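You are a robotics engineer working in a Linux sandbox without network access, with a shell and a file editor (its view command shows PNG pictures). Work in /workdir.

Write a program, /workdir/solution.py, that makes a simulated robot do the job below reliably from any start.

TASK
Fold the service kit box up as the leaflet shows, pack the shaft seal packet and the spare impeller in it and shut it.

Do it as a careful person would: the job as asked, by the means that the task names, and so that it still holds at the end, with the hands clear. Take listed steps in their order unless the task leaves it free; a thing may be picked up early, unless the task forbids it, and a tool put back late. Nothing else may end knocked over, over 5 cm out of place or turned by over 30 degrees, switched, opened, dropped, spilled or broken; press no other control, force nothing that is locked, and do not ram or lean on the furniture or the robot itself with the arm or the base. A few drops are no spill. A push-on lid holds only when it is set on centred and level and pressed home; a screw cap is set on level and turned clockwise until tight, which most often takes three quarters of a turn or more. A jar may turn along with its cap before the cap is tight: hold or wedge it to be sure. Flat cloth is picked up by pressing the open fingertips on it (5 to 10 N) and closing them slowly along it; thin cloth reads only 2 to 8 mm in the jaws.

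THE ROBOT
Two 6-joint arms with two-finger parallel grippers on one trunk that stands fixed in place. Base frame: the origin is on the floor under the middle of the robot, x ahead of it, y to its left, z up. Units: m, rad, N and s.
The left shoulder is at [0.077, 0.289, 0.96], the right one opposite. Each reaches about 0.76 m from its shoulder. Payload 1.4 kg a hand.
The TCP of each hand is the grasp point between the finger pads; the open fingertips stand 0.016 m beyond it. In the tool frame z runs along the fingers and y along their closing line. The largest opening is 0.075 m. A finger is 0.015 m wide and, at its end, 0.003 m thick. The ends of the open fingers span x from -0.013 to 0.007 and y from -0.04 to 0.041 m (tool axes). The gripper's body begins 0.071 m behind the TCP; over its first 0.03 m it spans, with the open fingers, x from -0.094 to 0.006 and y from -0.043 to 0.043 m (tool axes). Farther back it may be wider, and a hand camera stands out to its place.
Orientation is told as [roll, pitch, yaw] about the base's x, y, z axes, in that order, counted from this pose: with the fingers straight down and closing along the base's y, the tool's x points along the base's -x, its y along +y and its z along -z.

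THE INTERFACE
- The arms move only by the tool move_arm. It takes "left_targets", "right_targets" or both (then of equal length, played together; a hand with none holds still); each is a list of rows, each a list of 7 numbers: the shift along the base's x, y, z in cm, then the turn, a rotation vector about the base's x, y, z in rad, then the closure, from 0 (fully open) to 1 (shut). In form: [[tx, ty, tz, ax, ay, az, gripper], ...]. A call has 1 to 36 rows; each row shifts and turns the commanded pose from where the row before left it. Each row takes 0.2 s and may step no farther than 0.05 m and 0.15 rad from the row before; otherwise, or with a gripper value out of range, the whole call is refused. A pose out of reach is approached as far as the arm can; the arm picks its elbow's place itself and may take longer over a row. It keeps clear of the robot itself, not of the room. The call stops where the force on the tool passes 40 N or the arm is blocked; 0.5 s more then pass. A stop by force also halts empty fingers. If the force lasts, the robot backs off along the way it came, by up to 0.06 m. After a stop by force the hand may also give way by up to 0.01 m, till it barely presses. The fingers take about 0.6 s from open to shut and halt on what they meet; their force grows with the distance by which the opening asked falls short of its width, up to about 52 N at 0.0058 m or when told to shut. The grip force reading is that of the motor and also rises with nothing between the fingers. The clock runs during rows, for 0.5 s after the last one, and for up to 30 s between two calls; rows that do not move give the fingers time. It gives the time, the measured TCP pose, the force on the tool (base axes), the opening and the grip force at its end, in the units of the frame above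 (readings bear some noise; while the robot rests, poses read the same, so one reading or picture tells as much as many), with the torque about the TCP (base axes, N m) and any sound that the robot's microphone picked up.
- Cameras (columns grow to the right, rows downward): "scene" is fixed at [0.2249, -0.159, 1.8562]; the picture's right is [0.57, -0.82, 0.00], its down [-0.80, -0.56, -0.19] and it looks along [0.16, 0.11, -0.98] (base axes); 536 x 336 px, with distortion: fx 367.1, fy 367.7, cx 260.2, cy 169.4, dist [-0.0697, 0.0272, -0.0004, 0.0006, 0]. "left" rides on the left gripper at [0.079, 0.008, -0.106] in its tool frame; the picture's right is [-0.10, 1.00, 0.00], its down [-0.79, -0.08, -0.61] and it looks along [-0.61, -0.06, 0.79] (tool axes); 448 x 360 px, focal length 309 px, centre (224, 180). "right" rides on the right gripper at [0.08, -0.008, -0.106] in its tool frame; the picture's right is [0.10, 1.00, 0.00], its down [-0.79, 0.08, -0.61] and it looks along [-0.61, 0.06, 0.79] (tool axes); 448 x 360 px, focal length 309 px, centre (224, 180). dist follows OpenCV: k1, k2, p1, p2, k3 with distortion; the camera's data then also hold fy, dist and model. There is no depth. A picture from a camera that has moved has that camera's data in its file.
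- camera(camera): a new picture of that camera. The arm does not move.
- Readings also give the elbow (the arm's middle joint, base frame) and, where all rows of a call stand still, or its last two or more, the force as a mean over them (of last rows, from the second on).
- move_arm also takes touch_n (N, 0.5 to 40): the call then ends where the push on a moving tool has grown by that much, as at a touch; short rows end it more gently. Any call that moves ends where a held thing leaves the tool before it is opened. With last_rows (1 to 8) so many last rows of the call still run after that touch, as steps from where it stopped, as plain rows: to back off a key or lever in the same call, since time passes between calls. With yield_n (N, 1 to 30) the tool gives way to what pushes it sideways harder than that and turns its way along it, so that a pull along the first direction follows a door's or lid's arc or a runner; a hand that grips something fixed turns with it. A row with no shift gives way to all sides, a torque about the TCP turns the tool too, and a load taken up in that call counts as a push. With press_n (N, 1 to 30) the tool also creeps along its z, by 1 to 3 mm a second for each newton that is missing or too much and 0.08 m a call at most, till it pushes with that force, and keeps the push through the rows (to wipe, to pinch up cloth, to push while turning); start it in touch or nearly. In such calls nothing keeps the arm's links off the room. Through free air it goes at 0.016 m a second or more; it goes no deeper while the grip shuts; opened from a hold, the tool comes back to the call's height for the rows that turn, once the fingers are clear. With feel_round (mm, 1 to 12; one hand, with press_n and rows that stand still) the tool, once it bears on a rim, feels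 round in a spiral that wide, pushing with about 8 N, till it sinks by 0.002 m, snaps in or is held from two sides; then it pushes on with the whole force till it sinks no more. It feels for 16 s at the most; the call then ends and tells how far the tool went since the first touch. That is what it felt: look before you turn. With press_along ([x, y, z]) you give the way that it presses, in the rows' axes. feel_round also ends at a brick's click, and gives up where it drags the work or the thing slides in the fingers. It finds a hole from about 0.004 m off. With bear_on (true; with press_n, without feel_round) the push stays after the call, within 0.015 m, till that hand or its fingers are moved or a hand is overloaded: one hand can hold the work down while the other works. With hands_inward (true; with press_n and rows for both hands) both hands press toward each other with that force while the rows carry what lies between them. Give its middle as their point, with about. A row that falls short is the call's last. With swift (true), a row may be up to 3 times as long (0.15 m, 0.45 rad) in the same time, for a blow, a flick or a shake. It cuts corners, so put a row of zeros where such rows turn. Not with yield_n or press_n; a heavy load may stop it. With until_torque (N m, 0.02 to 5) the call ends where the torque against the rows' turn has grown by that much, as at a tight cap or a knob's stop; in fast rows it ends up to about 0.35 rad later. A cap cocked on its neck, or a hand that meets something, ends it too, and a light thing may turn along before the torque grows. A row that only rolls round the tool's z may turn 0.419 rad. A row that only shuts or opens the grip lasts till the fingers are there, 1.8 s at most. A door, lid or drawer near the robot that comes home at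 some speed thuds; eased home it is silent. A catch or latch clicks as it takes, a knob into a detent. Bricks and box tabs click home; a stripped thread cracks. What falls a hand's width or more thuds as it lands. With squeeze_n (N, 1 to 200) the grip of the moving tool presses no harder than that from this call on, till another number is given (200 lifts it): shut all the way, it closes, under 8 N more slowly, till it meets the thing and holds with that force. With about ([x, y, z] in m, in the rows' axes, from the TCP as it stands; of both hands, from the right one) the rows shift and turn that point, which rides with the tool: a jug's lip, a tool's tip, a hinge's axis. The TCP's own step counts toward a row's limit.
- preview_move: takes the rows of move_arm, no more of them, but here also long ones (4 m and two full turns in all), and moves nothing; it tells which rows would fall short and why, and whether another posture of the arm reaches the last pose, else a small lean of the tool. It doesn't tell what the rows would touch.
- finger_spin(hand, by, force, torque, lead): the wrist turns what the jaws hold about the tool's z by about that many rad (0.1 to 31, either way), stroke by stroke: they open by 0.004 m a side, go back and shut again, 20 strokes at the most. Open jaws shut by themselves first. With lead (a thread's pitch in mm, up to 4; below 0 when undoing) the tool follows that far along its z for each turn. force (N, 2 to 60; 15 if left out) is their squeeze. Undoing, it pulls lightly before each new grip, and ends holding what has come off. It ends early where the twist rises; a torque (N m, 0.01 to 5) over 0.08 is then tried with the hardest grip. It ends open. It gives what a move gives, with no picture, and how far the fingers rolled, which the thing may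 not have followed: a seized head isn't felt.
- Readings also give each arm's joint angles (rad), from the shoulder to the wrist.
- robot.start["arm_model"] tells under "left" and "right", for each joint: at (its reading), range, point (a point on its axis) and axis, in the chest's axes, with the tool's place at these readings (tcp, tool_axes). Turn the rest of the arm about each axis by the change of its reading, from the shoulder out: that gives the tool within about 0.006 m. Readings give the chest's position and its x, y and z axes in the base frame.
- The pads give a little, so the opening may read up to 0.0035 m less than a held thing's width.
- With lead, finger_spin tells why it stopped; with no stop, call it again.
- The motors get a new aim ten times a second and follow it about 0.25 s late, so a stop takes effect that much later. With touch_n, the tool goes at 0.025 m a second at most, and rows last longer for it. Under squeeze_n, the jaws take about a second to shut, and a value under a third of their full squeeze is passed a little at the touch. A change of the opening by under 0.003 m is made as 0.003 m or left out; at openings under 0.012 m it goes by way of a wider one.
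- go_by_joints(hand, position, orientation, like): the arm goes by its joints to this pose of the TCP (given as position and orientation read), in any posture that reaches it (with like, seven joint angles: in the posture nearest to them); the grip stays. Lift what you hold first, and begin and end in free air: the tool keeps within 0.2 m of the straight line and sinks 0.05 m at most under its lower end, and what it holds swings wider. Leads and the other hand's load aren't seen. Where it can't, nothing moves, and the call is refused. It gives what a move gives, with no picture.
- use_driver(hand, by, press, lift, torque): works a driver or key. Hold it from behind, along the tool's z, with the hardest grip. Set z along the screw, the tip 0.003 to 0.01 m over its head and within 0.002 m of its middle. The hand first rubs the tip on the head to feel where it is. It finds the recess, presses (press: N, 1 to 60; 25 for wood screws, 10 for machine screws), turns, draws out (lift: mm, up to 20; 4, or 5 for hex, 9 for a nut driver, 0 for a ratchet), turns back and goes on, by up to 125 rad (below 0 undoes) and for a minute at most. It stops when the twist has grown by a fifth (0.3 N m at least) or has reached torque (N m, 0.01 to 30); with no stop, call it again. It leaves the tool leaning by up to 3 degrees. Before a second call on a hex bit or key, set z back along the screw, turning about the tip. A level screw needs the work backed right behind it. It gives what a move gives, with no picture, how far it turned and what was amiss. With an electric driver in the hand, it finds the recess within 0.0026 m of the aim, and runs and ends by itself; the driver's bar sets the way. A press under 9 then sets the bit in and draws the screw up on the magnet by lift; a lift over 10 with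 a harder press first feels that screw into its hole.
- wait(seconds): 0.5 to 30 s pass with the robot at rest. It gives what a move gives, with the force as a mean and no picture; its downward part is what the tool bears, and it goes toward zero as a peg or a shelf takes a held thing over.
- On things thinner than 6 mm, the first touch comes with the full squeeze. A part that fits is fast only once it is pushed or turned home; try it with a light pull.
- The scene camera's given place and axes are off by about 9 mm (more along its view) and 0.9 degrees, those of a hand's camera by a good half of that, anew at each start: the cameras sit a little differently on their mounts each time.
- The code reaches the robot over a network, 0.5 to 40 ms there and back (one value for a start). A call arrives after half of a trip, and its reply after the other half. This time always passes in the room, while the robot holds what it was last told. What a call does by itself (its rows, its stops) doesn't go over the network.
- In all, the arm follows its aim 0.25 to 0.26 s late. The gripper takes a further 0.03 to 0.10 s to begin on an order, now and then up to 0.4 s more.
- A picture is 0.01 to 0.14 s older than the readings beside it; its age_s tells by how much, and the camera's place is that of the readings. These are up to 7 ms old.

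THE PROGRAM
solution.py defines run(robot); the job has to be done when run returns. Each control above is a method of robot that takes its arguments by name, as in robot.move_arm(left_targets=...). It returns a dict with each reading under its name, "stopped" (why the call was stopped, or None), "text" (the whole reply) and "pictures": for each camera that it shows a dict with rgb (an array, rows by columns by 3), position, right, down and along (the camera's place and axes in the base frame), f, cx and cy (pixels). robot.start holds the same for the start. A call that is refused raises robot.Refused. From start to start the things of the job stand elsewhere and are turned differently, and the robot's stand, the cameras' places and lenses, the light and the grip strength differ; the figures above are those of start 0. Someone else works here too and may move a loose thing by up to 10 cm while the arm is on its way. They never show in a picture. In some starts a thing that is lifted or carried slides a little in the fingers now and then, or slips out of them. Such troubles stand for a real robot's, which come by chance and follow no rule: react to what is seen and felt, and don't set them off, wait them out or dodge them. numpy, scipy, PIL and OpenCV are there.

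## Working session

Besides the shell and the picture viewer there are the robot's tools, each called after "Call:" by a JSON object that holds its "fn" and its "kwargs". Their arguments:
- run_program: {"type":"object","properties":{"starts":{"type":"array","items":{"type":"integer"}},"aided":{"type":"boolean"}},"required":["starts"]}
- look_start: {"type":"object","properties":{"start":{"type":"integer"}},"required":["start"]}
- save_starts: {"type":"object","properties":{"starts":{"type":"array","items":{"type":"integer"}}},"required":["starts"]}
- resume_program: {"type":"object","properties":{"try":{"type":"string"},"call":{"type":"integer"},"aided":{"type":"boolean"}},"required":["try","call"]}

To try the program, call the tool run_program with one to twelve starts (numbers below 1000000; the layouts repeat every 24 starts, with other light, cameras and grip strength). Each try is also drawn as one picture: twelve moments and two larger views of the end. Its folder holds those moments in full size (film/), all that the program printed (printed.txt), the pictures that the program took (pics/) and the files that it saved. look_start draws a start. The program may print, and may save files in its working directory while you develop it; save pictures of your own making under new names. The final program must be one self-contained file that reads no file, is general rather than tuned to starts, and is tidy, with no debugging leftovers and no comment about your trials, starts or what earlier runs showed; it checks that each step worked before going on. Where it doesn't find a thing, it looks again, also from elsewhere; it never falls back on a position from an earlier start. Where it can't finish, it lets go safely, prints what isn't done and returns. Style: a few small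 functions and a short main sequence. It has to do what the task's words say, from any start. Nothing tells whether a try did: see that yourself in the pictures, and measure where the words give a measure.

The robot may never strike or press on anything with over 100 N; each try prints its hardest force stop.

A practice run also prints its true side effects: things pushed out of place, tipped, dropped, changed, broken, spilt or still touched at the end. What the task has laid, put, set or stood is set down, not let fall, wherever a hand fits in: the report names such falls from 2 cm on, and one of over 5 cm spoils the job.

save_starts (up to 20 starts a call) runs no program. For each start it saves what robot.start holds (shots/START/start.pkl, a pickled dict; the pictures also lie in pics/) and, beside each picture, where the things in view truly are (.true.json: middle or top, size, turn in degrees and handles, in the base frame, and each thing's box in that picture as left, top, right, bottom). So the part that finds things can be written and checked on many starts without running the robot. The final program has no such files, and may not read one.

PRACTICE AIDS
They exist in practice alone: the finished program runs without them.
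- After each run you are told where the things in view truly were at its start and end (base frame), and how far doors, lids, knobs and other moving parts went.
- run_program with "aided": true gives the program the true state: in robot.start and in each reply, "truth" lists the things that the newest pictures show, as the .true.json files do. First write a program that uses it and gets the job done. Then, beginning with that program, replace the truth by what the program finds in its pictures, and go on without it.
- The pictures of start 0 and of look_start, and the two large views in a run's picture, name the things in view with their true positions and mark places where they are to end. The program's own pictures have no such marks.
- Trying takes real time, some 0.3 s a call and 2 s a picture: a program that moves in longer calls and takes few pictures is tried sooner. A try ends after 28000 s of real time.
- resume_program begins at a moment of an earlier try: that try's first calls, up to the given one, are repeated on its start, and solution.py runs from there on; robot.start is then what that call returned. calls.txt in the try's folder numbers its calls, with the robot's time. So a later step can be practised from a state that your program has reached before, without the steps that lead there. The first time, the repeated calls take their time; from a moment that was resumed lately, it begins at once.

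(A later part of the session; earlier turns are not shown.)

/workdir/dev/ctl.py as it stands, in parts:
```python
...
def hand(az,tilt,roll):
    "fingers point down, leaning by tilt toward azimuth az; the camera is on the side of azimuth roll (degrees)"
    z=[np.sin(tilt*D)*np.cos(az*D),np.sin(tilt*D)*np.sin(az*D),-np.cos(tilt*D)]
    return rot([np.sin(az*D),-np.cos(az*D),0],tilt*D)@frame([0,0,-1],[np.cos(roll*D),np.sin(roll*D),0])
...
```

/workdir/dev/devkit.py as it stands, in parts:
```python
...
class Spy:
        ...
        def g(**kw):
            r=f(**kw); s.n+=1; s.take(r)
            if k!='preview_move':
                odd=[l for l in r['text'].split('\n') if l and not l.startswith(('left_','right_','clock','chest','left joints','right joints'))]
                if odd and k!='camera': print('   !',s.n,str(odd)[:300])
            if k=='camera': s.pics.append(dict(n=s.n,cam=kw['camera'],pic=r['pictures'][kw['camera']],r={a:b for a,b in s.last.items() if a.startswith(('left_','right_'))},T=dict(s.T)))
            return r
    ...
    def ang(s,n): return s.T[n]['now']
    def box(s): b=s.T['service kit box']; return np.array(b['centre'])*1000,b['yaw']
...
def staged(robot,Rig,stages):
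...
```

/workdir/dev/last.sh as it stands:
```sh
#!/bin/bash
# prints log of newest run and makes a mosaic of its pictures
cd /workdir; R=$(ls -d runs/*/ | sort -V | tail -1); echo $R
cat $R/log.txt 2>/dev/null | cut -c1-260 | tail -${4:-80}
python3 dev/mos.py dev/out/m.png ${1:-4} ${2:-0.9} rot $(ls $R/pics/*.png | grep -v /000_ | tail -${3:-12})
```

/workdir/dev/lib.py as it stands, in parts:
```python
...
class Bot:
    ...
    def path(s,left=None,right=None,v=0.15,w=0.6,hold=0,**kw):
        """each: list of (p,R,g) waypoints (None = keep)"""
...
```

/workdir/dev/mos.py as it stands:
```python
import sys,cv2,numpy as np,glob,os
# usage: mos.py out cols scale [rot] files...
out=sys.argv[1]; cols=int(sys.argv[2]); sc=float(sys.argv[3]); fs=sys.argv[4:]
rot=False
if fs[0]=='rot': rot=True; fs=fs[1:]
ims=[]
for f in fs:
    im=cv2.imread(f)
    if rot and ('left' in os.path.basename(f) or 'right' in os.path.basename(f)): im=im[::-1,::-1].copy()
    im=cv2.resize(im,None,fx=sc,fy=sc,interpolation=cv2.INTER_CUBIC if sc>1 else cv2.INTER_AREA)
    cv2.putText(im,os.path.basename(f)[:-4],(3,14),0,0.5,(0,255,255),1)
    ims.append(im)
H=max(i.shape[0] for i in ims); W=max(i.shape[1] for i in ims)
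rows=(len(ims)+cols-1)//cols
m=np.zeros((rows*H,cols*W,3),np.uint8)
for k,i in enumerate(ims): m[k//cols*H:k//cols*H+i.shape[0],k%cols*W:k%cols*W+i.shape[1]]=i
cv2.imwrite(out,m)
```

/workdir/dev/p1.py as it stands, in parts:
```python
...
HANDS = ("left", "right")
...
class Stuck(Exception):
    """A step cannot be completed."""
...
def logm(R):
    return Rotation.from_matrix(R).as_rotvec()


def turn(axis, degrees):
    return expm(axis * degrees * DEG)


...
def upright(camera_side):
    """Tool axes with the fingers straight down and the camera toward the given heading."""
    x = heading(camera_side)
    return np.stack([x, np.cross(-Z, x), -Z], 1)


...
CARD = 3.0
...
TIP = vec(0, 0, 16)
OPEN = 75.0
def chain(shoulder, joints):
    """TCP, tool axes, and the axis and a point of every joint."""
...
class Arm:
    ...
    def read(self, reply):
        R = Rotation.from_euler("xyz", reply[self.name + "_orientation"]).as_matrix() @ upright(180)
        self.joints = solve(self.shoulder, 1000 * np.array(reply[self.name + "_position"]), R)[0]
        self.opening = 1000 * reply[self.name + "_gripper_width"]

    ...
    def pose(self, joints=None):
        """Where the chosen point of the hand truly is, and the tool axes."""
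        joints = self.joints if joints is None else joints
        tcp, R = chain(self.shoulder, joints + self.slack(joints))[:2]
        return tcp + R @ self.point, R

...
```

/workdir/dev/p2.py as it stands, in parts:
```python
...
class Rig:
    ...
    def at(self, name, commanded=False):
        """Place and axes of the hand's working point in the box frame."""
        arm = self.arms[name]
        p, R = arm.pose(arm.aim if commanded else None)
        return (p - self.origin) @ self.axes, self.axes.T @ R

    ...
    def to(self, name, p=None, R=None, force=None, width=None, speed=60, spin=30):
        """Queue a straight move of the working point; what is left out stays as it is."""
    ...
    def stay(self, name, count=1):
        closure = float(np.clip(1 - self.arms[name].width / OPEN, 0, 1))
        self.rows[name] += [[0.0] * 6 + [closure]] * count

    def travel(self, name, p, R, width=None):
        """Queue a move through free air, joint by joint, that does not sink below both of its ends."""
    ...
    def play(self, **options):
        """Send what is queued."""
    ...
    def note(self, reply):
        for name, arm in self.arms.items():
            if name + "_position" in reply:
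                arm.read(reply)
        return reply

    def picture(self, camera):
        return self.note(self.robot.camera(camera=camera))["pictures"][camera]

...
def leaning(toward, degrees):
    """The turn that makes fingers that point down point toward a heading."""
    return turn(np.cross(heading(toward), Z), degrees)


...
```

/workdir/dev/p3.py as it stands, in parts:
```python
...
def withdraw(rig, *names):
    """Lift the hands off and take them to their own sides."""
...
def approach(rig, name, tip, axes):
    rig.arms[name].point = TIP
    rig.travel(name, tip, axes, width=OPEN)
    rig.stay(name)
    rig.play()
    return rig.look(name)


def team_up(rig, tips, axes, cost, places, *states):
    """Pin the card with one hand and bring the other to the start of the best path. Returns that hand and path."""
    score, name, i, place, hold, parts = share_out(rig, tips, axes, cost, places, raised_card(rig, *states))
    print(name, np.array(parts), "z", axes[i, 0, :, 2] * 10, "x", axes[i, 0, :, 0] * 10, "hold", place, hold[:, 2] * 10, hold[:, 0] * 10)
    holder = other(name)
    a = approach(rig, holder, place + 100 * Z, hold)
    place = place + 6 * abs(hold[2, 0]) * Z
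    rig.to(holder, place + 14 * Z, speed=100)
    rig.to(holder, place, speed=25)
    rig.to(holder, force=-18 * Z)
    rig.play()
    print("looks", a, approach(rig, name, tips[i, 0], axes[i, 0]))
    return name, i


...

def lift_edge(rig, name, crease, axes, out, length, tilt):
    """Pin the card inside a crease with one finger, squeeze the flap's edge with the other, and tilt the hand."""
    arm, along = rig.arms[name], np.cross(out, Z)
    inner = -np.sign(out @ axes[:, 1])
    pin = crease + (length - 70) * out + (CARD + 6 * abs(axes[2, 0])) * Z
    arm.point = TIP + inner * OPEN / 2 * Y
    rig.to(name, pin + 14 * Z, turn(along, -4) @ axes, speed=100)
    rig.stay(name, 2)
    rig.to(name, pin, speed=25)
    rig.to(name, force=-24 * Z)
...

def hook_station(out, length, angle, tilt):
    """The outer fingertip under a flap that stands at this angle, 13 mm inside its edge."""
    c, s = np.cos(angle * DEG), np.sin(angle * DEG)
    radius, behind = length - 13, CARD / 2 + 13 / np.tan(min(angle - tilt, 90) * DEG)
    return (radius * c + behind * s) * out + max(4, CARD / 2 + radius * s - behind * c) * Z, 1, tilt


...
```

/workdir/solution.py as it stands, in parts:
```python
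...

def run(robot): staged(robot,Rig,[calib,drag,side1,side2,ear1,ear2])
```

Call:
{"fn": "resume_program", "kwargs": {"try": "030_start21", "call": 32, "aided": true}}

```text
start 21: the program ran to its end; ended at 82 s after 14 calls; force stops 0; side effects: kit box is still touched; picture: runs/035_start21/film.png
truly, at the start (base frame, m): service kit box middle [0.501, 0.055, 0.741], turned 19.0 degrees; shaft seal packet middle [0.767, -0.179, 0.749], turned -83.0 degrees; service kit box inside top [0.5, 0.056, 0.743], turned 19.0 degrees; spare impeller middle [0.632, -0.221, 0.748], turned -42.0 degrees; service kit box lid flap middle [0.407, 0.334, 0.741], turned to 0.0 degrees (shut 90.0, open 0.0); service kit box left front ear middle [0.426, -0.079, 0.741], turned to -0.0 degrees (shut 90.0, open 0.0); service kit box lid middle [0.436, 0.245, 0.741], turned to 0.0 degrees (shut 90.0, open 0.0); service kit box left side middle [0.393, 0.018, 0.741], turned to -0.0 degrees (shut 90.0, open 0.0); service kit box left lid wing middle [0.339, 0.216, 0.741], turned to 0.0 degrees (shut 90.0, open 0.0); service kit box right lid wing middle [0.532, 0.281, 0.741], turned to 0.0 degrees (shut 90.0, open 0.0); service kit box inner wall middle [0.552, -0.1, 0.741], turned to -0.0 degrees (shut 90.0, open 0.0); service kit box wall top middle [0.543, -0.072, 0.741], turned to -0.0 degrees (shut 90.0, open 0.0); service kit box front wall middle [0.534, -0.043, 0.741], turned to -0.0 degrees (shut 90.0, open 0.0); service kit box left back ear middle [0.361, 0.116, 0.741], turned to 0.0 degrees (shut 90.0, open 0.0); service kit box back wall middle [0.468, 0.152, 0.741], turned to -0.0 degrees (shut 90.0, open 0.0); service kit box right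 back ear middle [0.575, 0.188, 0.741], turned to 0.0 degrees (shut 90.0, open 0.0)
truly, at the end (base frame, m): service kit box middle [0.446, 0.076, 0.741], turned 18.0 degrees; shaft seal packet middle [0.767, -0.179, 0.749], turned -83.0 degrees; service kit box inside top [0.445, 0.077, 0.743], turned 18.0 degrees; spare impeller middle [0.632, -0.221, 0.748], turned -42.0 degrees; service kit box front wall middle [0.478, -0.022, 0.742], turned to -0.0 degrees (shut 90.0, open 0.0); service kit box right side middle [0.553, 0.111, 0.742], turned to 0.1 degrees (shut 90.0, open 0.0); service kit box right back ear middle [0.521, 0.209, 0.742], turned to 0.1 degrees (shut 90.0, open 0.0); service kit box left front ear middle [0.371, -0.057, 0.742], turned to 0.0 degrees (shut 90.0, open 0.0); service kit box wall top middle [0.488, -0.051, 0.742], turned to 0.6 degrees (shut 90.0, open 0.0); service kit box back wall middle [0.413, 0.174, 0.741], turned to 0.0 degrees (shut 90.0, open 0.0); service kit box left side middle [0.338, 0.04, 0.742], turned to 0.1 degrees (shut 90.0, open 0.0); service kit box inner wall middle [0.497, -0.079, 0.742], turned to -0.0 degrees (shut 90.0, open 0.0); service kit box right lid wing middle [0.478, 0.302, 0.742], turned to 0.2 degrees (shut 90.0, open 0.0); service kit box right front ear middle [0.585, 0.014, 0.742], turned to 0.1 degrees (shut 90.0, open 0.0); service kit box lid middle [0.382, 0.267, 0.742], turned to -0.0 degrees (shut 90.0, open 0.0); service kit box left back ear middle [0.306, 0.137, 0.742], turned to 0.1 degrees (shut 90.0, open 0.0)
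truly, parts that move: service kit box lid flap turns from 90 (shut) to 0 (open) degrees: 0 at the start, 0 to 0 on the way, 0 at the end; service kit box left front ear turns from 90 (shut) to 0 (open) degrees: -0 at the start, -0 to -0 on the way, 0 at the end; service kit box lid turns from 90 (shut) to 0 (open) degrees: 0 at the start, -0.1 to 0 on the way, -0 at the end; service kit box left side turns from 90 (shut) to 0 (open) degrees: -0 at the start, -0 to 0.1 on the way, 0.1 at the end; service kit box left lid wing turns from 90 (shut) to 0 (open) degrees: 0 at the start, 0 to 0.3 on the way, 0.3 at the end; service kit box right lid wing turns from 90 (shut) to 0 (open) degrees: 0 at the start, 0 to 0.2 on the way, 0.2 at the end; service kit box inner wall turns from 90 (shut) to 0 (open) degrees: -0 at the start, -0 to -0 on the way, -0 at the end; service kit box wall top turns from 90 (shut) to 0 (open) degrees: -0 at the start, -0 to 0.6 on the way, 0.6 at the end
```

```bash
cd /workdir; dev/last.sh 4 0.8 12 | grep -v '^    \|^  File'
```

```text
runs/035_start21/
resume (np.float64(0.00040000000000001146), '/workdir/dev/ck/030_start21_drag.key')
left [ 0.7  1.3 32.5] z [-0.6 -5.  -8.6] x [-0.3  8.7 -5. ] hold [-35. -63.   3.] [ 4.8  1.3 -8.7] [-8.4 -2.2 -5. ]
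looks 0.9696969696969697 0.975609756097561
[39 74s] pinched l:[70.  50.   2.2] P[ -0.1   1.1 -20.2] w67.9 g8.7 box[445  75 741] 18 t0 
[40 75s] t4 [ 1.1 -3.6 -0.7] l:[66.9 49.3  1.5] P[ -0.2   0.6 -23.7] w67.5 g7.3 box[445  75 741] 18 t0 s+=8
[41 77s] t10 [ 1.3 -7.9  0.2] l:[59.7 50.3  0.5] P[  0.1   0.9 -23.9] w54.6 g0.0 box[445  75 741] 18 t0 
[42 78s] t16 [  1.5 -12.3  -0.2] l:[53.  51.6 -1.5] P[  0.7   0.8 -24.7] w40.4 g0.1 box[445  75 741] 18 t0 
[43 78s] t22 [  1.9 -17.2  -1. ] l:[45.3 52.3 -5.3] P[  1.    1.4 -23.6] w23.8 g0.1 box[445  75 741] 18 t0 
[44 80s] t28 [  2.4 -21.8  -3. ] l:[ 35.3  53.2 -11.7] P[  1.4   2.1 -22.6] w0.0 g36.9 box[445  75 741] 18 t0 
[45 81s] t34 [  2.6 -27.6  -3.3] l:[ 36.2  53.7 -14.9] P[  2.5   1.3 -24.9] w0.0 g36.4 box[445  75 741] 18 t0 
   ! 46 ['stops so far: 1', 'stopped in row 2 (left hand): the arm was blocked (hand on something outside); the commanded pose is now the measured one']
Traceback (most recent call last):
p1.Stuck: a move was cut short: stopped in row 2 (left hand): the arm was blocked (hand on something outside); the commanded pose is now the measured one

[46 82s] failed l:[ 44.6  48.1 -13.1] P[-0.3  0.2  0.7] w0.0 g36.3 r:[-33.1 -61.6   6.7] P[  0.5   0.3 -18.8] w75.0 g0.1 box[446  76 741] 18 t0  | est[448.6  63.5 742.6  17.1] 
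```

```bash
cd /workdir; cat runs/033_start21/log.txt | cut -c1-200; grep -n "lift\|pinch" -il runs/*/log.txt | tail; 
```

```text
resume (np.float64(0.00040000000000001146), '/workdir/dev/ck/030_start21_drag.key')
0.9772727272727273
1 (18, 200, 65, 8) t-2.7 z-3.0 w66.2 g3.9 x-12.2 t-2.8 | t-0.1 a3.2 w66.2 g4.1 | t4.4 a0.5 w65.4 g0.1 | t9.4 a0.5 w65.3 g0.1
1 (18, 200, 65, 18) t-2.8 z-2.6 w65.7 g0.0 x-11.0 t-2.6 | t0.1 a1.9 w65.7 g0.9 | t4.7 a1.4 w65.4 g0.1 | t9.4 a1.4 w65.3 g0.2
1 (18, 200, 65, 30) t-3.0 z-2.1 w65.7 g2.1 x-10.9 t-2.4 | t0.5 a4.0 w65.8 g2.5 | t4.4 a0.8 w65.3 g0.1 | t9.6 a0.8 w65.1 g0.3
1 (26, 9, 0, 8) t-2.6 z-4.0 w72.9 g7.8 x-17.8 t-2.5 | t0.4 a4.0 w72.8 g6.6 | t4.5 a9.7 w70.5 g11.5 | t8.9 a16.4 w69.9 g8.1
1 (26, 9, 0, 18) t-2.4 z-4.1 w70.3 g6.4 x-15.2 t-2.3 | t0.3 a6.1 w68.0 g12.8 | t4.3 a11.5 w67.7 g10.2 | t9.0 a17.9 w67.3 g8.1
1 (26, 9, 0, 30) t-2.6 z-5.1 w69.9 g6.7 x-17.1 t-2.3 | t0.9 a9.6 w67.9 g11.7 | t5.1 a15.5 w67.3 g10.6 | t9.6 a21.7 w67.0 g6.5
1 (20, 7, 0, 8) t-2.4 z-3.3 w72.3 g5.2 x-15.3 t-2.5 | t0.1 a10.2 w68.8 g8.2 | t4.8 a16.7 w68.3 g5.1 | t9.7 a22.9 w65.3 g7.7
1 (20, 7, 0, 18) t-3.0 z-2.8 w67.1 g8.1 x-12.0 t-2.3 | t0.2 a11.9 w67.0 g6.5 | t4.8 a18.0 w66.6 g4.5 | t9.6 a24.0 w63.4 g5.4
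1 (20, 7, 0, 30) t-3.1 z-2.4 w66.7 g9.0 x-12.5 t-2.0 | t0.6 a14.3 w66.6 g7.7 | t4.9 a20.1 w66.0 g5.4 | t9.5 a25.7 w63.2 g8.3
1 (26, 12, 0, 8) t-2.6 z-4.4 w71.4 g12.4 x-16.6 t-2.6 | t0.0 a15.3 w71.1 g9.7 | t4.6 a21.9 w68.3 g11.1 | t9.4 a28.7 w65.3 g9.2
1 (26, 12, 0, 18) t-2.5 z-4.1 w68.6 g11.7 x-14.2 t-2.1 | t0.0 a16.0 w68.4 g9.8 | t4.5 a22.2 w65.7 g9.8 | t9.4 a28.6 w62.7 g9.4
1 (26, 12, 0, 30) t-2.4 z-5.4 w67.3 g9.4 x-13.5 t-2.1 | t0.1 a16.7 w67.0 g8.0 | t4.4 a23.0 w64.4 g10.0 | t9.3 a29.2 w61.5 g9.7
0.782608695652174
-1 (18, 200, 65, 8) t-2.3 z1.5 w65.5 g0.4 x-6.0 t-1.5 | t-0.6 a0.2 w65.4 g0.2 | t4.3 a0.2 w65.3 g0.0 | t9.0 a0.2 w65.3 g0.1
-1 (18, 200, 65, 18) t-1.2 z-0.8 w64.9 g2.1 x-5.4 t-1.4 | t-0.6 a0.2 w64.6 g0.0 | t3.9 a0.2 w64.5 g0.1 | t8.9 a0.2 w64.4 g0.0
-1 (18, 200, 65, 30) t-1.0 z-3.4 w65.7 g2.5 x-6.4 t-1.2 | t-1.0 a0.2 w65.4 g0.4 | t4.2 a0.3 w65.1 g0.1 | t9.2 a0.3 w64.9 g0.0
-1 (26, 9, 0, 8) t-0.8 z-4.5 w69.9 g5.9 x-8.1 t-0.7 | t-0.4 a1.0 w64.5 g11.0 | t3.8 a6.1 w64.4 g10.3 | t8.7 a12.2 w64.0 g8.1
-1 (26, 9, 0, 18) t-0.4 z-5.4 w69.4 g8.5 x-6.1 t-0.4 | t-0.6 a1.3 w66.4 g11.3 | t4.0 a6.8 w66.2 g10.2 | t8.5 a12.8 w65.8 g7.9
-1 (26, 9, 0, 30) t-0.4 z-5.9 w69.0 g8.2 x-7.0 t-0.3 | t-0.3 a1.7 w69.0 g7.9 | t4.8 a8.1 w68.6 g7.0 | t9.5 a13.7 w66.4 g12.0
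-1 (20, 7, 0, 8) t-1.8 z0.3 w68.8 g4.3 x-8.8 t-1.1 | t-0.7 a1.5 w65.7 g9.4 | t3.6 a7.0 w65.4 g8.6 | t8.6 a13.3 w65.1 g6.4
-1 (20, 7, 0, 18) t-1.0 z-2.0 w69.2 g7.0 x-8.6 t-0.9 | t-0.3 a1.9 w64.0 g11.2 | t4.1 a7.4 w63.7 g10.2 | t9.1 a13.8 w63.3 g7.7
-1 (20, 7, 0, 30) t-0.6 z-5.2 w69.6 g7.5 x-7.3 t-0.7 | t-0.2 a1.7 w65.5 g6.3 | t4.2 a7.3 w65.3 g5.5 | t9.2 a12.3 w62.7 g9.4
-1 (26, 12, 0, 8) t-0.8 z-4.3 w68.3 g7.9 x-7.8 t-0.7 | t-0.3 a0.7 w65.8 g13.2 | t4.0 a6.2 w65.7 g11.2 | t8.9 a12.5 w65.3 g10.3
-1 (26, 12, 0, 18) t-0.3 z-5.0 w69.8 g8.3 x-6.8 t-0.4 | t-0.6 a1.2 w67.9 g10.6 | t4.3 a7.2 w67.6 g9.0 | t9.2 a13.7 w65.3 g12.6
-1 (26, 12, 0, 30) t-0.4 z-6.0 w69.9 g11.5 x-7.4 t-0.3 | t-0.3 a0.6 w69.7 g9.9 | t5.0 a7.3 w69.6 g9.2 | t9.6 a13.0 w67.1 g11.1
[187 421s] == ptest box[442  81 741] 19 t0 s+=13 | est[448.5  62.8 741.6  17.1] 
runs/030_start21/log.txt
runs/034_start21/log.txt
runs/035_start21/log.txt
```

```bash
cd /workdir; python3 - <<'EOF'
s=open('/workdir/solution.py').read()
s=s[:s.index('def run(')]+'''
def ptest(g):
    name='left'; arm=g.arms[name]; m=1
    out=m*X; along=np.cross(out,Z); crease=vec(m*86.5,45,0); panel='side+'
    ax=leaning(195,30)@upright(195); ax=leaning(195,-30)@upright(195); place=vec(-35,-63,3)
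    approach(g,'right',place+100*Z,ax); g.to('right',place+14*Z); g.to('right',place+3*Z,speed=25); g.to('right',force=-18*Z); g.play()
    print(approach(g,name,crease+90*Z+20*out,turn(X,-30)@upright(90)))
    for (press,sq,meas),lean in product(((24,10,0),(24,10,1),(24,6,0),(16,6,0)),(30,18,6)):
        axes=turn(X,-lean)@upright(90); inner=-np.sign(out@axes[:,1]); corner=6*abs(axes[2,0])
        pin=crease-16.5*out+(3+corner)*Z
        arm.point=TIP+inner*37.5*Y; p=pin
        g.to(name,p+14*Z,turn(along,-4)@axes,width=75); g.stay(name,2); g.to(name,p,speed=25); g.to(name,force=-press*Z); g.play()
        tl=lambda: logm(g.at(name)[1]@axes.T)@along/DEG
        o=[f'{press,sq,meas,lean} t{tl():.1f} z{g.at(name)[0][2]-p[2]:.1f}']
        arm.point=TIP+inner*35*Y
        g.to(name,p,width=0); g.stay(name,5); g.play(squeeze_n=sq)
        arm.point=TIP+inner*arm.opening/2*Y; gf=lambda: g.robot.last[name+'_grasp_force']; xx=lambda:(g.at(name)[0]-crease)@out; o.append(f'w{arm.opening:.1f} g{gf()} x{xx():.1f} t{tl():.1f}')
        q=g.at(name,not meas)[0]; q[2]=pin[2]
        for t in(0,4,8):
            g.to(name,q,R=turn(along,t)@axes,spin=20); g.stay(name,1); g.play(); o.append(f'| t{tl():.1f} a{g.robot.ang(panel):.1f} x{xx():.1f} w{arm.opening:.1f} g{gf()}')
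            if t==4 and press==24 and sq==10 and not meas: g.picture(name)
        print(*o)
        g.to(name,R=turn(along,0)@axes,force=0*Z); g.to(name,q+12*Z,width=75); g.stay(name,2); g.play()
    withdraw(g,name); withdraw(g,'right')
def run(robot): staged(robot,Rig,[calib,drag,ptest])
'''
open('/workdir/solution.py','w').write(s)
EOF
```

```text
(no output)
```

Call:
{"fn": "resume_program", "kwargs": {"try": "030_start21", "call": 32, "aided": true}}

```text
start 21: the program ran to its end; ended at 215 s after 83 calls; force stops 0; side effects: none; picture: runs/036_start21/film.png
truly, at the start (base frame, m): service kit box middle [0.501, 0.055, 0.741], turned 19.0 degrees; shaft seal packet middle [0.767, -0.179, 0.749], turned -83.0 degrees; service kit box inside top [0.5, 0.056, 0.743], turned 19.0 degrees; spare impeller middle [0.632, -0.221, 0.748], turned -42.0 degrees; service kit box lid flap middle [0.407, 0.334, 0.741], turned to 0.0 degrees (shut 90.0, open 0.0); service kit box left front ear middle [0.426, -0.079, 0.741], turned to -0.0 degrees (shut 90.0, open 0.0); service kit box lid middle [0.436, 0.245, 0.741], turned to 0.0 degrees (shut 90.0, open 0.0); service kit box left side middle [0.393, 0.018, 0.741], turned to -0.0 degrees (shut 90.0, open 0.0); service kit box left lid wing middle [0.339, 0.216, 0.741], turned to 0.0 degrees (shut 90.0, open 0.0); service kit box right lid wing middle [0.532, 0.281, 0.741], turned to 0.0 degrees (shut 90.0, open 0.0); service kit box inner wall middle [0.552, -0.1, 0.741], turned to -0.0 degrees (shut 90.0, open 0.0); service kit box wall top middle [0.543, -0.072, 0.741], turned to -0.0 degrees (shut 90.0, open 0.0); service kit box front wall middle [0.534, -0.043, 0.741],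 turned to -0.0 degrees (shut 90.0, open 0.0); service kit box left back ear middle [0.361, 0.116, 0.741], turned to 0.0 degrees (shut 90.0, open 0.0); service kit box back wall middle [0.468, 0.152, 0.741], turned to -0.0 degrees (shut 90.0, open 0.0); service kit box right back ear middle [0.575, 0.188, 0.741], turned to 0.0 degrees (shut 90.0, open 0.0)
truly, at the end (base frame, m): service kit box middle [0.447, 0.076, 0.742], turned 18.0 degrees; shaft seal packet middle [0.767, -0.179, 0.749], turned -83.0 degrees; service kit box inside top [0.446, 0.078, 0.743], turned 18.0 degrees; spare impeller middle [0.632, -0.221, 0.748], turned -42.0 degrees; service kit box lid flap middle [0.355, 0.356, 0.742], turned to 0.0 degrees (shut 90.0, open 0.0); service kit box left lid wing middle [0.286, 0.239, 0.742], turned to 0.3 degrees (shut 90.0, open 0.0); service kit box lid middle [0.384, 0.268, 0.742], turned to -0.1 degrees (shut 90.0, open 0.0); service kit box right lid wing middle [0.48, 0.302, 0.742], turned to 0.2 degrees (shut 90.0, open 0.0); service kit box left back ear middle [0.307, 0.139, 0.742], turned to 0.1 degrees (shut 90.0, open 0.0); service kit box back wall middle [0.415, 0.174, 0.742], turned to 0.0 degrees (shut 90.0, open 0.0); service kit box right back ear middle [0.522, 0.209, 0.742], turned to 0.2 degrees (shut 90.0, open 0.0); service kit box left front ear middle [0.371, -0.056, 0.742], turned to 0.0 degrees (shut 90.0, open 0.0); service kit box left side middle [0.339, 0.041, 0.742], turned to 0.1 degrees (shut 90.0, open 0.0); service kit box inner wall middle [0.497, -0.078, 0.742], turned to -0.0 degrees (shut 90.0, open 0.0); service kit box wall top middle [0.488, -0.05, 0.742], turned to 0.5 degrees (shut 90.0, open 0.0);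 service kit box front wall middle [0.479, -0.022, 0.741], turned to -0.0 degrees (shut 90.0, open 0.0)
truly, parts that move: service kit box lid flap turns from 90 (shut) to 0 (open) degrees: 0 at the start, 0 to 0 on the way, 0 at the end; service kit box left front ear turns from 90 (shut) to 0 (open) degrees: -0 at the start, -0 to -0 on the way, 0 at the end; service kit box lid turns from 90 (shut) to 0 (open) degrees: 0 at the start, -0.1 to 0 on the way, -0.1 at the end; service kit box left side turns from 90 (shut) to 0 (open) degrees: -0 at the start, -0 to 0.1 on the way, 0.1 at the end; service kit box left lid wing turns from 90 (shut) to 0 (open) degrees: 0 at the start, 0 to 0.3 on the way, 0.3 at the end; service kit box right lid wing turns from 90 (shut) to 0 (open) degrees: 0 at the start, 0 to 0.2 on the way, 0.2 at the end; service kit box inner wall turns from 90 (shut) to 0 (open) degrees: -0 at the start, -0 to -0 on the way, -0 at the end; service kit box wall top turns from 90 (shut) to 0 (open) degrees: -0 at the start, -0 to 0.6 on the way, 0.5 at the end
```

```bash
cd /workdir; rm -f dev/ck/*ptest*; dev/last.sh 3 1.0 3 | grep -v '^    \|^  File'
```

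```text
runs/036_start21/
resume (np.float64(0.00040000000000001146), '/workdir/dev/ck/030_start21_drag.key')
0.9875
(24, 10, 0, 30) t-2.3 z-3.8 w65.7 g8.5 x-12.7 t-2.2 | t0.3 a3.3 x-16.0 w65.4 g7.3 | t3.3 a7.1 x-17.3 w65.3 g6.6 | t6.5 a0.1 x-24.0 w51.7 g0.1
(24, 10, 0, 18) t-2.4 z-3.7 w68.6 g7.5 x-15.1 t-2.2 | t0.4 a3.4 x-17.1 w68.5 g5.9 | t4.2 a8.6 x-17.3 w66.0 g9.4 | t7.4 a13.0 x-19.1 w65.9 g8.4
(24, 10, 0, 6) t-2.7 z-3.5 w68.4 g12.2 x-14.8 t-2.4 | t0.1 a3.7 x-16.1 w68.3 g11.1 | t3.8 a8.7 x-17.3 w68.1 g8.8 | t7.3 a13.7 x-18.4 w67.9 g7.6
(24, 10, 1, 30) t-2.7 z-3.3 w69.9 g8.8 x-16.9 t-2.1 | t0.7 a4.0 x-18.5 w69.8 g7.4 | t3.6 a8.0 x-20.6 w68.5 g9.8 | t7.4 a12.6 x-21.7 w67.1 g8.7
(24, 10, 1, 18) t-2.3 z-3.6 w67.1 g9.9 x-13.3 t-2.2 | t0.2 a3.2 x-15.0 w67.0 g9.2 | t3.4 a7.7 x-16.9 w67.0 g8.3 | t6.9 a12.7 x-18.6 w66.6 g6.8
(24, 10, 1, 6) t-2.6 z-3.7 w70.5 g11.4 x-15.7 t-2.6 | t0.2 a3.8 x-17.3 w70.2 g11.1 | t3.4 a8.2 x-18.1 w69.9 g9.7 | t7.3 a13.7 x-19.1 w69.6 g7.7
(24, 6, 0, 30) t-2.7 z-3.3 w69.2 g9.2 x-14.9 t-2.0 | t0.0 a3.0 x-18.5 w69.0 g8.1 | t3.8 a8.0 x-19.5 w68.8 g6.6 | t6.0 a0.1 x-27.1 w51.6 g0.1
(24, 6, 0, 18) t-2.3 z-3.9 w72.2 g3.6 x-15.9 t-2.2 | t0.1 a0.0 x-22.0 w57.2 g4.3 | t2.3 a0.1 x-29.4 w42.0 g0.7 | t4.9 a0.1 x-37.0 w27.2 g0.0
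(24, 6, 0, 6) t-2.6 z-3.5 w73.3 g9.9 x-18.0 t-2.6 | t0.3 a3.9 x-19.6 w73.1 g9.7 | t3.6 a8.7 x-20.3 w72.9 g8.0 | t7.5 a14.4 x-21.7 w72.5 g5.7
(16, 6, 0, 30) t-2.7 z-2.2 w67.5 g6.6 x-11.9 t-2.1 | t0.7 a3.6 x-13.9 w67.3 g5.4 | t4.6 a8.1 x-14.4 w67.1 g5.1 | t7.1 a0.1 x-21.0 w51.2 g0.1
(16, 6, 0, 18) t-2.4 z-2.4 w69.9 g6.3 x-14.3 t-2.2 | t0.5 a3.4 x-16.0 w69.9 g5.3 | t4.2 a8.6 x-16.4 w69.7 g3.6 | t6.9 a0.1 x-24.5 w50.1 g0.0
(16, 6, 0, 6) t-2.6 z-2.5 w72.5 g6.3 x-16.5 t-2.5 | t0.5 a4.2 x-18.2 w72.5 g5.4 | t3.9 a9.0 x-18.9 w72.3 g3.4 | t6.4 a0.1 x-29.6 w47.1 g0.0
[115 216s] == ptest box[447  76 742] 18 t0  | est[448.7  63.5 742.5  17.1] 
```

```bash
cd /workdir; python3 - <<'EOF'
s=open('/workdir/solution.py').read()
s=s.replace("for (press,sq,meas),lean in product(((24,10,0),(24,10,1),(24,6,0),(16,6,0)),(30,18,6)):","for (press,sq,meas),lean in product(((24,10,0),(24,10,5),(26,13,5),(26,16,8),(20,8,8),(30,14,0)),(30,12)):")
s=s.replace("g.to(name,p,width=0); g.stay(name,5)","g.to(name,p,width=0,force=-press*Z-meas*out); g.stay(name,5)")
s=s.replace("q=g.at(name,not meas)[0]; q[2]=pin[2]","q=g.at(name)[0]-3*out; q[2]=pin[2]")
s=s.replace("for t in(0,4,8):","for t in(7,7,7):").replace("spin=20); g.stay(name,1)","spin=40); g.stay(name,3)").replace("if t==4 and press==24 and sq==10 and not meas: g.picture(name)","")
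s=s.replace("print(*o)","print(*o,g.robot.box()[0][:2])")
open('/workdir/solution.py','w').write(s)
EOF
```

```text
(no output)
```

Call:
{"fn": "resume_program", "kwargs": {"try": "030_start21", "call": 32, "aided": true}}

```text
start 21: the program ran to its end; ended at 103 s after 20 calls; force stops 0; side effects: none; picture: runs/037_start21/film.png
truly, at the start (base frame, m): service kit box middle [0.501, 0.055, 0.741], turned 19.0 degrees; shaft seal packet middle [0.767, -0.179, 0.749], turned -83.0 degrees; service kit box inside top [0.5, 0.056, 0.743], turned 19.0 degrees; spare impeller middle [0.632, -0.221, 0.748], turned -42.0 degrees; service kit box lid flap middle [0.407, 0.334, 0.741], turned to 0.0 degrees (shut 90.0, open 0.0); service kit box left front ear middle [0.426, -0.079, 0.741], turned to -0.0 degrees (shut 90.0, open 0.0); service kit box lid middle [0.436, 0.245, 0.741], turned to 0.0 degrees (shut 90.0, open 0.0); service kit box left side middle [0.393, 0.018, 0.741], turned to -0.0 degrees (shut 90.0, open 0.0); service kit box left lid wing middle [0.339, 0.216, 0.741], turned to 0.0 degrees (shut 90.0, open 0.0); service kit box right lid wing middle [0.532, 0.281, 0.741], turned to 0.0 degrees (shut 90.0, open 0.0); service kit box inner wall middle [0.552, -0.1, 0.741], turned to -0.0 degrees (shut 90.0, open 0.0); service kit box wall top middle [0.543, -0.072, 0.741], turned to -0.0 degrees (shut 90.0, open 0.0); service kit box front wall middle [0.534, -0.043, 0.741], turned to -0.0 degrees (shut 90.0, open 0.0); service kit box left back ear middle [0.361, 0.116, 0.741], turned to 0.0 degrees (shut 90.0, open 0.0); service kit box back wall middle [0.468, 0.152, 0.741], turned to -0.0 degrees (shut 90.0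, open 0.0); service kit box right back ear middle [0.575, 0.188, 0.741], turned to 0.0 degrees (shut 90.0, open 0.0)
truly, at the end (base frame, m): service kit box middle [0.446, 0.076, 0.741], turned 18.0 degrees; shaft seal packet middle [0.767, -0.179, 0.749], turned -83.0 degrees; service kit box inside top [0.445, 0.077, 0.743], turned 18.0 degrees; spare impeller middle [0.632, -0.221, 0.748], turned -42.0 degrees; service kit box right side middle [0.553, 0.111, 0.741], turned to 0.0 degrees (shut 90.0, open 0.0); service kit box right back ear middle [0.521, 0.209, 0.742], turned to 0.1 degrees (shut 90.0, open 0.0); service kit box front wall middle [0.478, -0.022, 0.742], turned to 0.0 degrees (shut 90.0, open 0.0); service kit box wall top middle [0.488, -0.051, 0.742], turned to 0.6 degrees (shut 90.0, open 0.0); service kit box left front ear middle [0.371, -0.057, 0.742], turned to 0.0 degrees (shut 90.0, open 0.0); service kit box left side middle [0.338, 0.04, 0.742], turned to 0.1 degrees (shut 90.0, open 0.0); service kit box inner wall middle [0.497, -0.079, 0.742], turned to -0.0 degrees (shut 90.0, open 0.0); service kit box back wall middle [0.413, 0.174, 0.742], turned to 0.1 degrees (shut 90.0, open 0.0); service kit box right front ear middle [0.585, 0.014, 0.742], turned to 0.1 degrees (shut 90.0, open 0.0); service kit box right lid wing middle [0.478, 0.302, 0.742], turned to 0.2 degrees (shut 90.0, open 0.0); service kit box left back ear middle [0.306, 0.137, 0.742], turned to 0.1 degrees (shut 90.0, open 0.0); service kit box lid middle [0.382, 0.267, 0.742], turned to -0.1 degrees (shut 90.0, open 0.0)
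truly, parts that move: service kit box lid flap turns from 90 (shut) to 0 (open) degrees: 0 at the start, 0 to 0 on the way, 0 at the end; service kit box left front ear turns from 90 (shut) to 0 (open) degrees: -0 at the start, -0 to -0 on the way, 0 at the end; service kit box lid turns from 90 (shut) to 0 (open) degrees: 0 at the start, -0.1 to 0 on the way, -0.1 at the end; service kit box left side turns from 90 (shut) to 0 (open) degrees: -0 at the start, -0 to 0.1 on the way, 0.1 at the end; service kit box left lid wing turns from 90 (shut) to 0 (open) degrees: 0 at the start, 0 to 0.3 on the way, 0.3 at the end; service kit box right lid wing turns from 90 (shut) to 0 (open) degrees: 0 at the start, 0 to 0.2 on the way, 0.2 at the end; service kit box inner wall turns from 90 (shut) to 0 (open) degrees: -0 at the start, -0 to -0 on the way, -0 at the end; service kit box wall top turns from 90 (shut) to 0 (open) degrees: -0 at the start, -0 to 0.6 on the way, 0.6 at the end
```

```bash
cd /workdir; rm -f dev/ck/*ptest*; dev/last.sh 3 1.0 3 | grep -v '^    \|^  File'
```

```text
runs/037_start21/
resume (np.float64(0.00040000000000001146), '/workdir/dev/ck/030_start21_drag.key')
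0.9875
(24, 10, 0, 30) t-2.3 z-3.8 w65.7 g8.5 x-12.7 t-2.2 | t7.4 a11.9 x-17.3 w62.7 g8.9 | t7.4 a11.9 x-17.3 w62.7 g9.1 | t7.4 a11.9 x-17.3 w62.7 g9.3 [445.  76.]
(24, 10, 0, 12) t-2.4 z-3.8 w67.0 g11.8 x-13.1 t-2.4 | t6.6 a12.2 x-17.3 w66.6 g9.3 | t6.6 a12.2 x-17.2 w66.6 g9.1 | t6.6 a12.2 x-17.2 w66.6 g9.0 [445.  76.]
   ! 52 ['stops so far: 1', 'stopped in row 5 (left hand): the arm was blocked (hand on something outside); the commanded pose is now the measured one']
Traceback (most recent call last):
p1.Stuck: a move was cut short: stopped in row 5 (left hand): the arm was blocked (hand on something outside); the commanded pose is now the measured one

[52 103s] failed l:[73.8 44.2  5.9] P[ 0.1 -0.1 -0.4] w62.4 g0.0 r:[-31.6 -61.7   7.3] P[  0.5   0.4 -18.9] w75.0 g0.1 box[446  76 741] 18 t0  | est[448.7  63.5 742.5  17.1] 
```

```bash
cd /workdir; cat > dev/t9.py <<'EOF'
import sys; sys.path.insert(0,'/workdir/dev')
from p3 import *
import pickle
np.set_printoptions(precision=3,suppress=True,linewidth=200)
rig=pickle.load(open('dev/ck/030_start21_drag.pkl','rb'))[0]
arm=rig.arms['left']
for m in (1,-1):
 for lean in (30,8):
  axes=turn(X,-lean)@upright(90); out=m*X; inner=-np.sign(out@axes[:,1])
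  arm.point=TIP+inner*35*Y
  for F in (vec(0,0,-24),vec(0,0,-26),vec(-5*m,0,-24)):
    p=rig.origin+rig.axes@vec(m*70,45,6); R=rig.axes@turn(np.cross(out,Z),-4)@axes
    arm.row(p,R,rig.axes@F,0)
    a=chain(arm.shoulder,arm.aim); b=chain(arm.shoulder,arm.sent)
    print(m,lean,F,arm.sent-arm.aim,b[0]-a[0],np.linalg.norm(b[0]-a[0]).round(1),np.linalg.norm(logm(b[1]@a[1].T)).round(3))
EOF
python3 dev/t9.py; grep -h "blocked" runs/*/log.txt runs/*/printed.txt | cut -c1-200 | sort | uniq -c | head -20; tail -5 runs/037_start21/calls.txt | cut -c1-300
```

```text
1 30 [  0.   0. -24.] [-0.003  0.151  0.053  0.002 -0.155  0.056] [-47.948  37.594 -82.583] 102.6 0.247
1 30 [  0.   0. -26.] [-0.003  0.162  0.059  0.002 -0.168  0.06 ] [-52.783  41.182 -88.376] 110.9 0.269
1 30 [ -5.   0. -24.] [-0.022  0.162  0.072  0.109 -0.105  0.035] [-88.783  30.434 -84.838] 126.5 0.35
1 8 [  0.   0. -24.] [-0.003  0.152  0.045 -0.103 -0.043  0.012] [-21.331  14.107 -83.11 ] 87.0 0.103
1 8 [  0.   0. -26.] [-0.003  0.164  0.05  -0.112 -0.046  0.014] [-23.578  15.47  -89.575] 93.9 0.111
1 8 [ -5.   0. -24.] [-0.022  0.163  0.059 -0.     0.012 -0.01 ] [-58.212   8.298 -84.554] 103.0 0.224
-1 30 [  0.   0. -24.] [-0.003  0.097  0.076  0.246  0.022 -0.056] [-99.818  64.232 -39.831] 125.2 0.435
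-1 30 [  0.   0. -26.] [-0.003  0.105  0.082  0.267  0.023 -0.06 ] [-108.293   69.973  -41.113] 135.3 0.472
-1 30 [  5.   0. -24.] [ 0.016  0.089  0.059  0.173 -0.054 -0.035] [-66.302  62.188 -39.13 ] 99.0 0.336
-1 8 [  0.   0. -24.] [-0.003  0.122  0.045  0.057  0.111 -0.026] [-58.608  26.148 -41.763] 76.6 0.252
-1 8 [  0.   0. -26.] [-0.003  0.13   0.05   0.061  0.121 -0.028] [-63.72   28.513 -44.303] 82.7 0.272
-1 8 [  5.   0. -24.] [ 0.016  0.115  0.032 -0.007  0.034 -0.004] [-28.57   24.799 -40.858] 55.7 0.145
      1    ! 40 ['stops so far: 1', 'stopped in row 36 (left hand): the arm was blocked (hand on something outside); the commanded pose is now the measured one']
      1    ! 46 ['stops so far: 1', 'stopped in row 2 (left hand): the arm was blocked (hand on something outside); the commanded pose is now the measured one']
      1    ! 52 ['stops so far: 1', 'stopped in row 5 (left hand): the arm was blocked (hand on something outside); the commanded pose is now the measured one']
      1 p1.Stuck: a move was cut short: stopped in row 2 (left hand): the arm was blocked (hand on something outside); the commanded pose is now the measured one
      1 p1.Stuck: a move was cut short: stopped in row 36 (left hand): the arm was blocked (hand on something outside); the commanded pose is now the measured one
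      1 p1.Stuck: a move was cut short: stopped in row 5 (left hand): the arm was blocked (hand on something outside); the commanded pose is now the measured one
48 92.1 s move_arm
49 94.9 s move_arm
50 98.8 s move_arm
51 100.7 s move_arm
52 102.8 s move_arm
```

```bash
cd /workdir; python3 - <<'EOF'
s=open('/workdir/solution.py').read()
s=s[:s.index('def ptest(')]+'''
def ptest(g):
    name='left'; arm=g.arms[name]
    for x,lean,fx in ((70,30,0),(70,30,-0.2),(70,8,0),(-40,30,0),(-40,8,0),(-40,8,-0.2)):
        axes=turn(X,-lean)@upright(90); p=vec(x,45,5)
        arm.point=TIP; g.travel(name,p+50*Z,axes,width=75); g.to(name,p,speed=40); g.play()
        for f in range(16,60,2):
            g.to(name,force=vec(fx*f,0,-f)); g.stay(name,6)
            a=chain(arm.shoulder,arm.joints); b=chain(arm.shoulder,arm.sent); lag=arm.sent-arm.joints
            rd=g.robot.last[name+'_contact_force']
            try: g.play()
            except Stuck as e:
                print(x,lean,fx,'F',f,'lag',b[0]-a[0],np.linalg.norm(b[0]-a[0]).round(1),np.linalg.norm(logm(b[1]@a[1].T)).round(2),lag*100,'read',rd,str(e)[22:90]); break
        g.to(name,force=0*Z); g.to(name,p+50*Z); g.play()
def run(robot): staged(robot,Rig,[calib,drag,ptest])
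'''
open('/workdir/solution.py','w').write(s)
EOF
```

```text
(no output)
```

Call:
{"fn": "resume_program", "kwargs": {"try": "030_start21", "call": 32, "aided": true}}

```text
start 21: the program ran to its end; ended at 181 s after 62 calls; force stops 1, the hardest at 41 N; side effects: none; picture: runs/038_start21/film.png
truly, at the start (base frame, m): service kit box middle [0.501, 0.055, 0.741], turned 19.0 degrees; shaft seal packet middle [0.767, -0.179, 0.749], turned -83.0 degrees; service kit box inside top [0.5, 0.056, 0.743], turned 19.0 degrees; spare impeller middle [0.632, -0.221, 0.748], turned -42.0 degrees; service kit box lid flap middle [0.407, 0.334, 0.741], turned to 0.0 degrees (shut 90.0, open 0.0); service kit box left front ear middle [0.426, -0.079, 0.741], turned to -0.0 degrees (shut 90.0, open 0.0); service kit box lid middle [0.436, 0.245, 0.741], turned to 0.0 degrees (shut 90.0, open 0.0); service kit box left side middle [0.393, 0.018, 0.741], turned to -0.0 degrees (shut 90.0, open 0.0); service kit box left lid wing middle [0.339, 0.216, 0.741], turned to 0.0 degrees (shut 90.0, open 0.0); service kit box right lid wing middle [0.532, 0.281, 0.741], turned to 0.0 degrees (shut 90.0, open 0.0); service kit box inner wall middle [0.552, -0.1, 0.741], turned to -0.0 degrees (shut 90.0, open 0.0); service kit box wall top middle [0.543, -0.072, 0.741], turned to -0.0 degrees (shut 90.0, open 0.0); service kit box front wall middle [0.534, -0.043, 0.741], turned to -0.0 degrees (shut 90.0, open 0.0); service kit box left back ear middle [0.361, 0.116, 0.741], turned to 0.0 degrees (shut 90.0, open 0.0); service kit box back wall middle [0.468, 0.152, 0.741], turned to -0.0 degrees (shut 90.0, open 0.0); service kit box right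 back ear middle [0.575, 0.188, 0.741], turned to 0.0 degrees (shut 90.0, open 0.0)
truly, at the end (base frame, m): service kit box middle [0.452, 0.072, 0.742], turned 18.0 degrees; shaft seal packet middle [0.767, -0.179, 0.749], turned -83.0 degrees; service kit box inside top [0.452, 0.074, 0.743], turned 18.0 degrees; spare impeller middle [0.632, -0.221, 0.748], turned -42.0 degrees; service kit box back wall middle [0.42, 0.17, 0.742], turned to 0.1 degrees (shut 90.0, open 0.0); service kit box left back ear middle [0.313, 0.134, 0.742], turned to 0.2 degrees (shut 90.0, open 0.0); service kit box left side middle [0.345, 0.036, 0.742], turned to 0.0 degrees (shut 90.0, open 0.0); service kit box lid middle [0.389, 0.263, 0.742], turned to -0.1 degrees (shut 90.0, open 0.0); service kit box left lid wing middle [0.291, 0.234, 0.742], turned to 0.3 degrees (shut 90.0, open 0.0); service kit box front wall middle [0.485, -0.026, 0.742], turned to -0.0 degrees (shut 90.0, open 0.0); service kit box left front ear middle [0.377, -0.061, 0.742], turned to 0.0 degrees (shut 90.0, open 0.0); service kit box right back ear middle [0.528, 0.205, 0.742], turned to 0.7 degrees (shut 90.0, open 0.0); service kit box right side middle [0.56, 0.107, 0.742], turned to 0.1 degrees (shut 90.0, open 0.0); service kit box wall top middle [0.494, -0.055, 0.742], turned to 0.5 degrees (shut 90.0, open 0.0); service kit box right lid wing middle [0.485, 0.298, 0.742], turned to 0.2 degrees (shut 90.0, open 0.0); service kit box inner wall middle [0.504, -0.082, 0.742], turned to -0.0 degrees (shut 90.0, open 0.0)
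truly, parts that move: service kit box lid flap turns from 90 (shut) to 0 (open) degrees: 0 at the start, 0 to 0 on the way, 0 at the end; service kit box left front ear turns from 90 (shut) to 0 (open) degrees: -0 at the start, -0 to -0 on the way, 0 at the end; service kit box lid turns from 90 (shut) to 0 (open) degrees: 0 at the start, -0.1 to 0 on the way, -0.1 at the end; service kit box left side turns from 90 (shut) to 0 (open) degrees: -0 at the start, -0 to 0.1 on the way, 0 at the end; service kit box left lid wing turns from 90 (shut) to 0 (open) degrees: 0 at the start, 0 to 0.3 on the way, 0.3 at the end; service kit box right lid wing turns from 90 (shut) to 0 (open) degrees: 0 at the start, 0 to 0.2 on the way, 0.2 at the end; service kit box inner wall turns from 90 (shut) to 0 (open) degrees: -0 at the start, -0 to -0 on the way, -0 at the end; service kit box wall top turns from 90 (shut) to 0 (open) degrees: -0 at the start, -0 to 0.6 on the way, 0.5 at the end
```

```bash
cd /workdir; rm -f dev/ck/*ptest*; dev/last.sh 3 1.0 3 | grep -v '^    \|^  File\|^   !'
```

```text
runs/038_start21/
resume (np.float64(0.00040000000000001146), '/workdir/dev/ck/030_start21_drag.key')
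70 30 0 F 32 lag [-110.7   53.8  -84.5] 149.3 0.43 [  0.2  18.3  10.1  13.3 -11.6   0.4] read [-2.9, 0.4, 30.4] stopped in row 5 (left hand): the arm was blocked (hand on something
70 30 -0.2 F 24 lag [-112.    34.8  -68.3] 135.7 0.42 [-0.7 15.3  9.8 15.7 -2.6 -2.9] read [-3.6, 2.6, 29.0] stopped in row 4 (left hand): the arm was blocked (hand on something
70 8 0 F 30 lag [-54.2  16.9 -83.8] 101.2 0.19 [ 1.3 15.6  9.4 -7.   7.4  1.9] read [-3.2, -0.4, 30.4] stopped in row 3 (left hand): the arm was blocked (hand on something
-40 30 0 F 30 lag [-93.6  64.1 -55.8] 126.4 0.41 [ -0.2  14.6   8.4  16.  -10.6  -1.6] read [-5.3, 2.9, 37.8] stopped in row 2 (left hand): the force on the tool passed its limit
-40 8 0 F 34 lag [-47.7  23.9 -65.1] 84.2 0.17 [ 1.1 15.2  8.4 -7.6  6.5  1.7] read [-0.2, -2.0, 36.8] stopped in row 4 (left hand): the arm was blocked (hand on something
-40 8 -0.2 F 32 lag [-87.1  28.3 -57.7] 108.2 0.33 [-0.6 16.   9.3  4.6 13.3 -2.4] read [0.4, 0.5, 34.8] stopped in row 4 (left hand): the arm was blocked (hand on something
[94 181s] == ptest box[452  72 742] 18 t0  | est[448.   63.1 742.4  17.3] ls: cannot access 'runs/038_start21//pics/*.png': No such file or directory
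Traceback (most recent call last):
  File "/workdir/dev/mos.py", line 13, in <module>
    H=max(i.shape[0] for i in ims); W=max(i.shape[1] for i in ims)
ValueError: max() iterable argument is empty
```

```bash
cd /workdir; python3 - <<'EOF'
s=open('dev/p3.py').read()
a=s.index('def lift_edge'); b=s.index('def hook_station')
s=s[:a]+'''def bearable(rig, name, force):
    """The downward force, cut to what the shoulder may exert at this reach."""
    arm = rig.arms[name]
    return min(force, 10000 / np.linalg.norm((arm.pose()[0] - arm.shoulder)[:2]))


def lift_edge(rig, name, crease, axes, out, length, tilt):
    """Pin the card inside a crease with one finger, squeeze the flap's edge with the other, and tilt the hand."""
    arm, along = rig.arms[name], np.cross(out, Z)
    inner = -np.sign(out @ axes[:, 1]) * Y
    pin = crease + (length - 70) * out + (CARD + 6 * abs(axes[2, 0])) * Z
    arm.point = TIP + inner * OPEN / 2
    rig.to(name, pin + 14 * Z, turn(along, -4) @ axes, speed=100)
    rig.stay(name, 2)
    rig.to(name, pin, speed=25)
    press = bearable(rig, name, 24)
    rig.to(name, force=-press * Z)
    rig.play()
    arm.point = TIP + inner * 35
    rig.to(name, pin, width=0)
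    rig.stay(name, 5)
    rig.play(squeeze_n=press / 2)
    rig.debug(f"pinched {press:.0f}", name)
    for degrees, seconds in ((12, 0), (tilt, 7)):
        arm.point = TIP + inner * arm.opening / 2
        pin[:2] = (rig.at(name)[0] - 3 * out)[:2]
        rig.to(name, pin, turn(along, degrees) @ axes, spin=30)
        rig.stay(name, 1 + 5 * seconds)
        rig.play()
        rig.debug("tilted", name)
        held = arm.opening > 45 and rig.grip[name] > 2
        if not held:
            break
    rig.to(name, force=np.zeros(3))
    arm.point = TIP + inner * OPEN / 2
    rig.to(name, pin + 6 * Z + 8 * out, width=OPEN)
    rig.stay(name, 3)
    rig.play()
    rig.debug("opened", name)
    return held


'''+s[b:]
s=s.replace('''    lift_edge(rig, name, crease, axes, out, length, tilt)
''','''    if not any(lift_edge(rig, name, crease, axes, out, length, tilt) for _ in range(4)):
        raise Stuck("the " + panel + " could not be lifted")
''')
s=s.replace("rig.to(holder, force=-18 * Z)","rig.to(holder, force=-bearable(rig, holder, 18) * Z)")
open('dev/p3.py','w').write(s)
s=open('dev/p2.py').read()
s=s.replace('''                arm.read(reply)
''','''                arm.read(reply)
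        self.grip = {name: reply.get(name + "_grasp_force", 0) for name in HANDS}
''')
open('dev/p2.py','w').write(s)
s=open('/workdir/solution.py').read()
s=s[:s.index('def ptest(')]+"def run(robot): staged(robot,Rig,[calib,drag,side1,side2,ear1,ear2])\n"
open('/workdir/solution.py','w').write(s)
EOF
```

```text
(no output)
```

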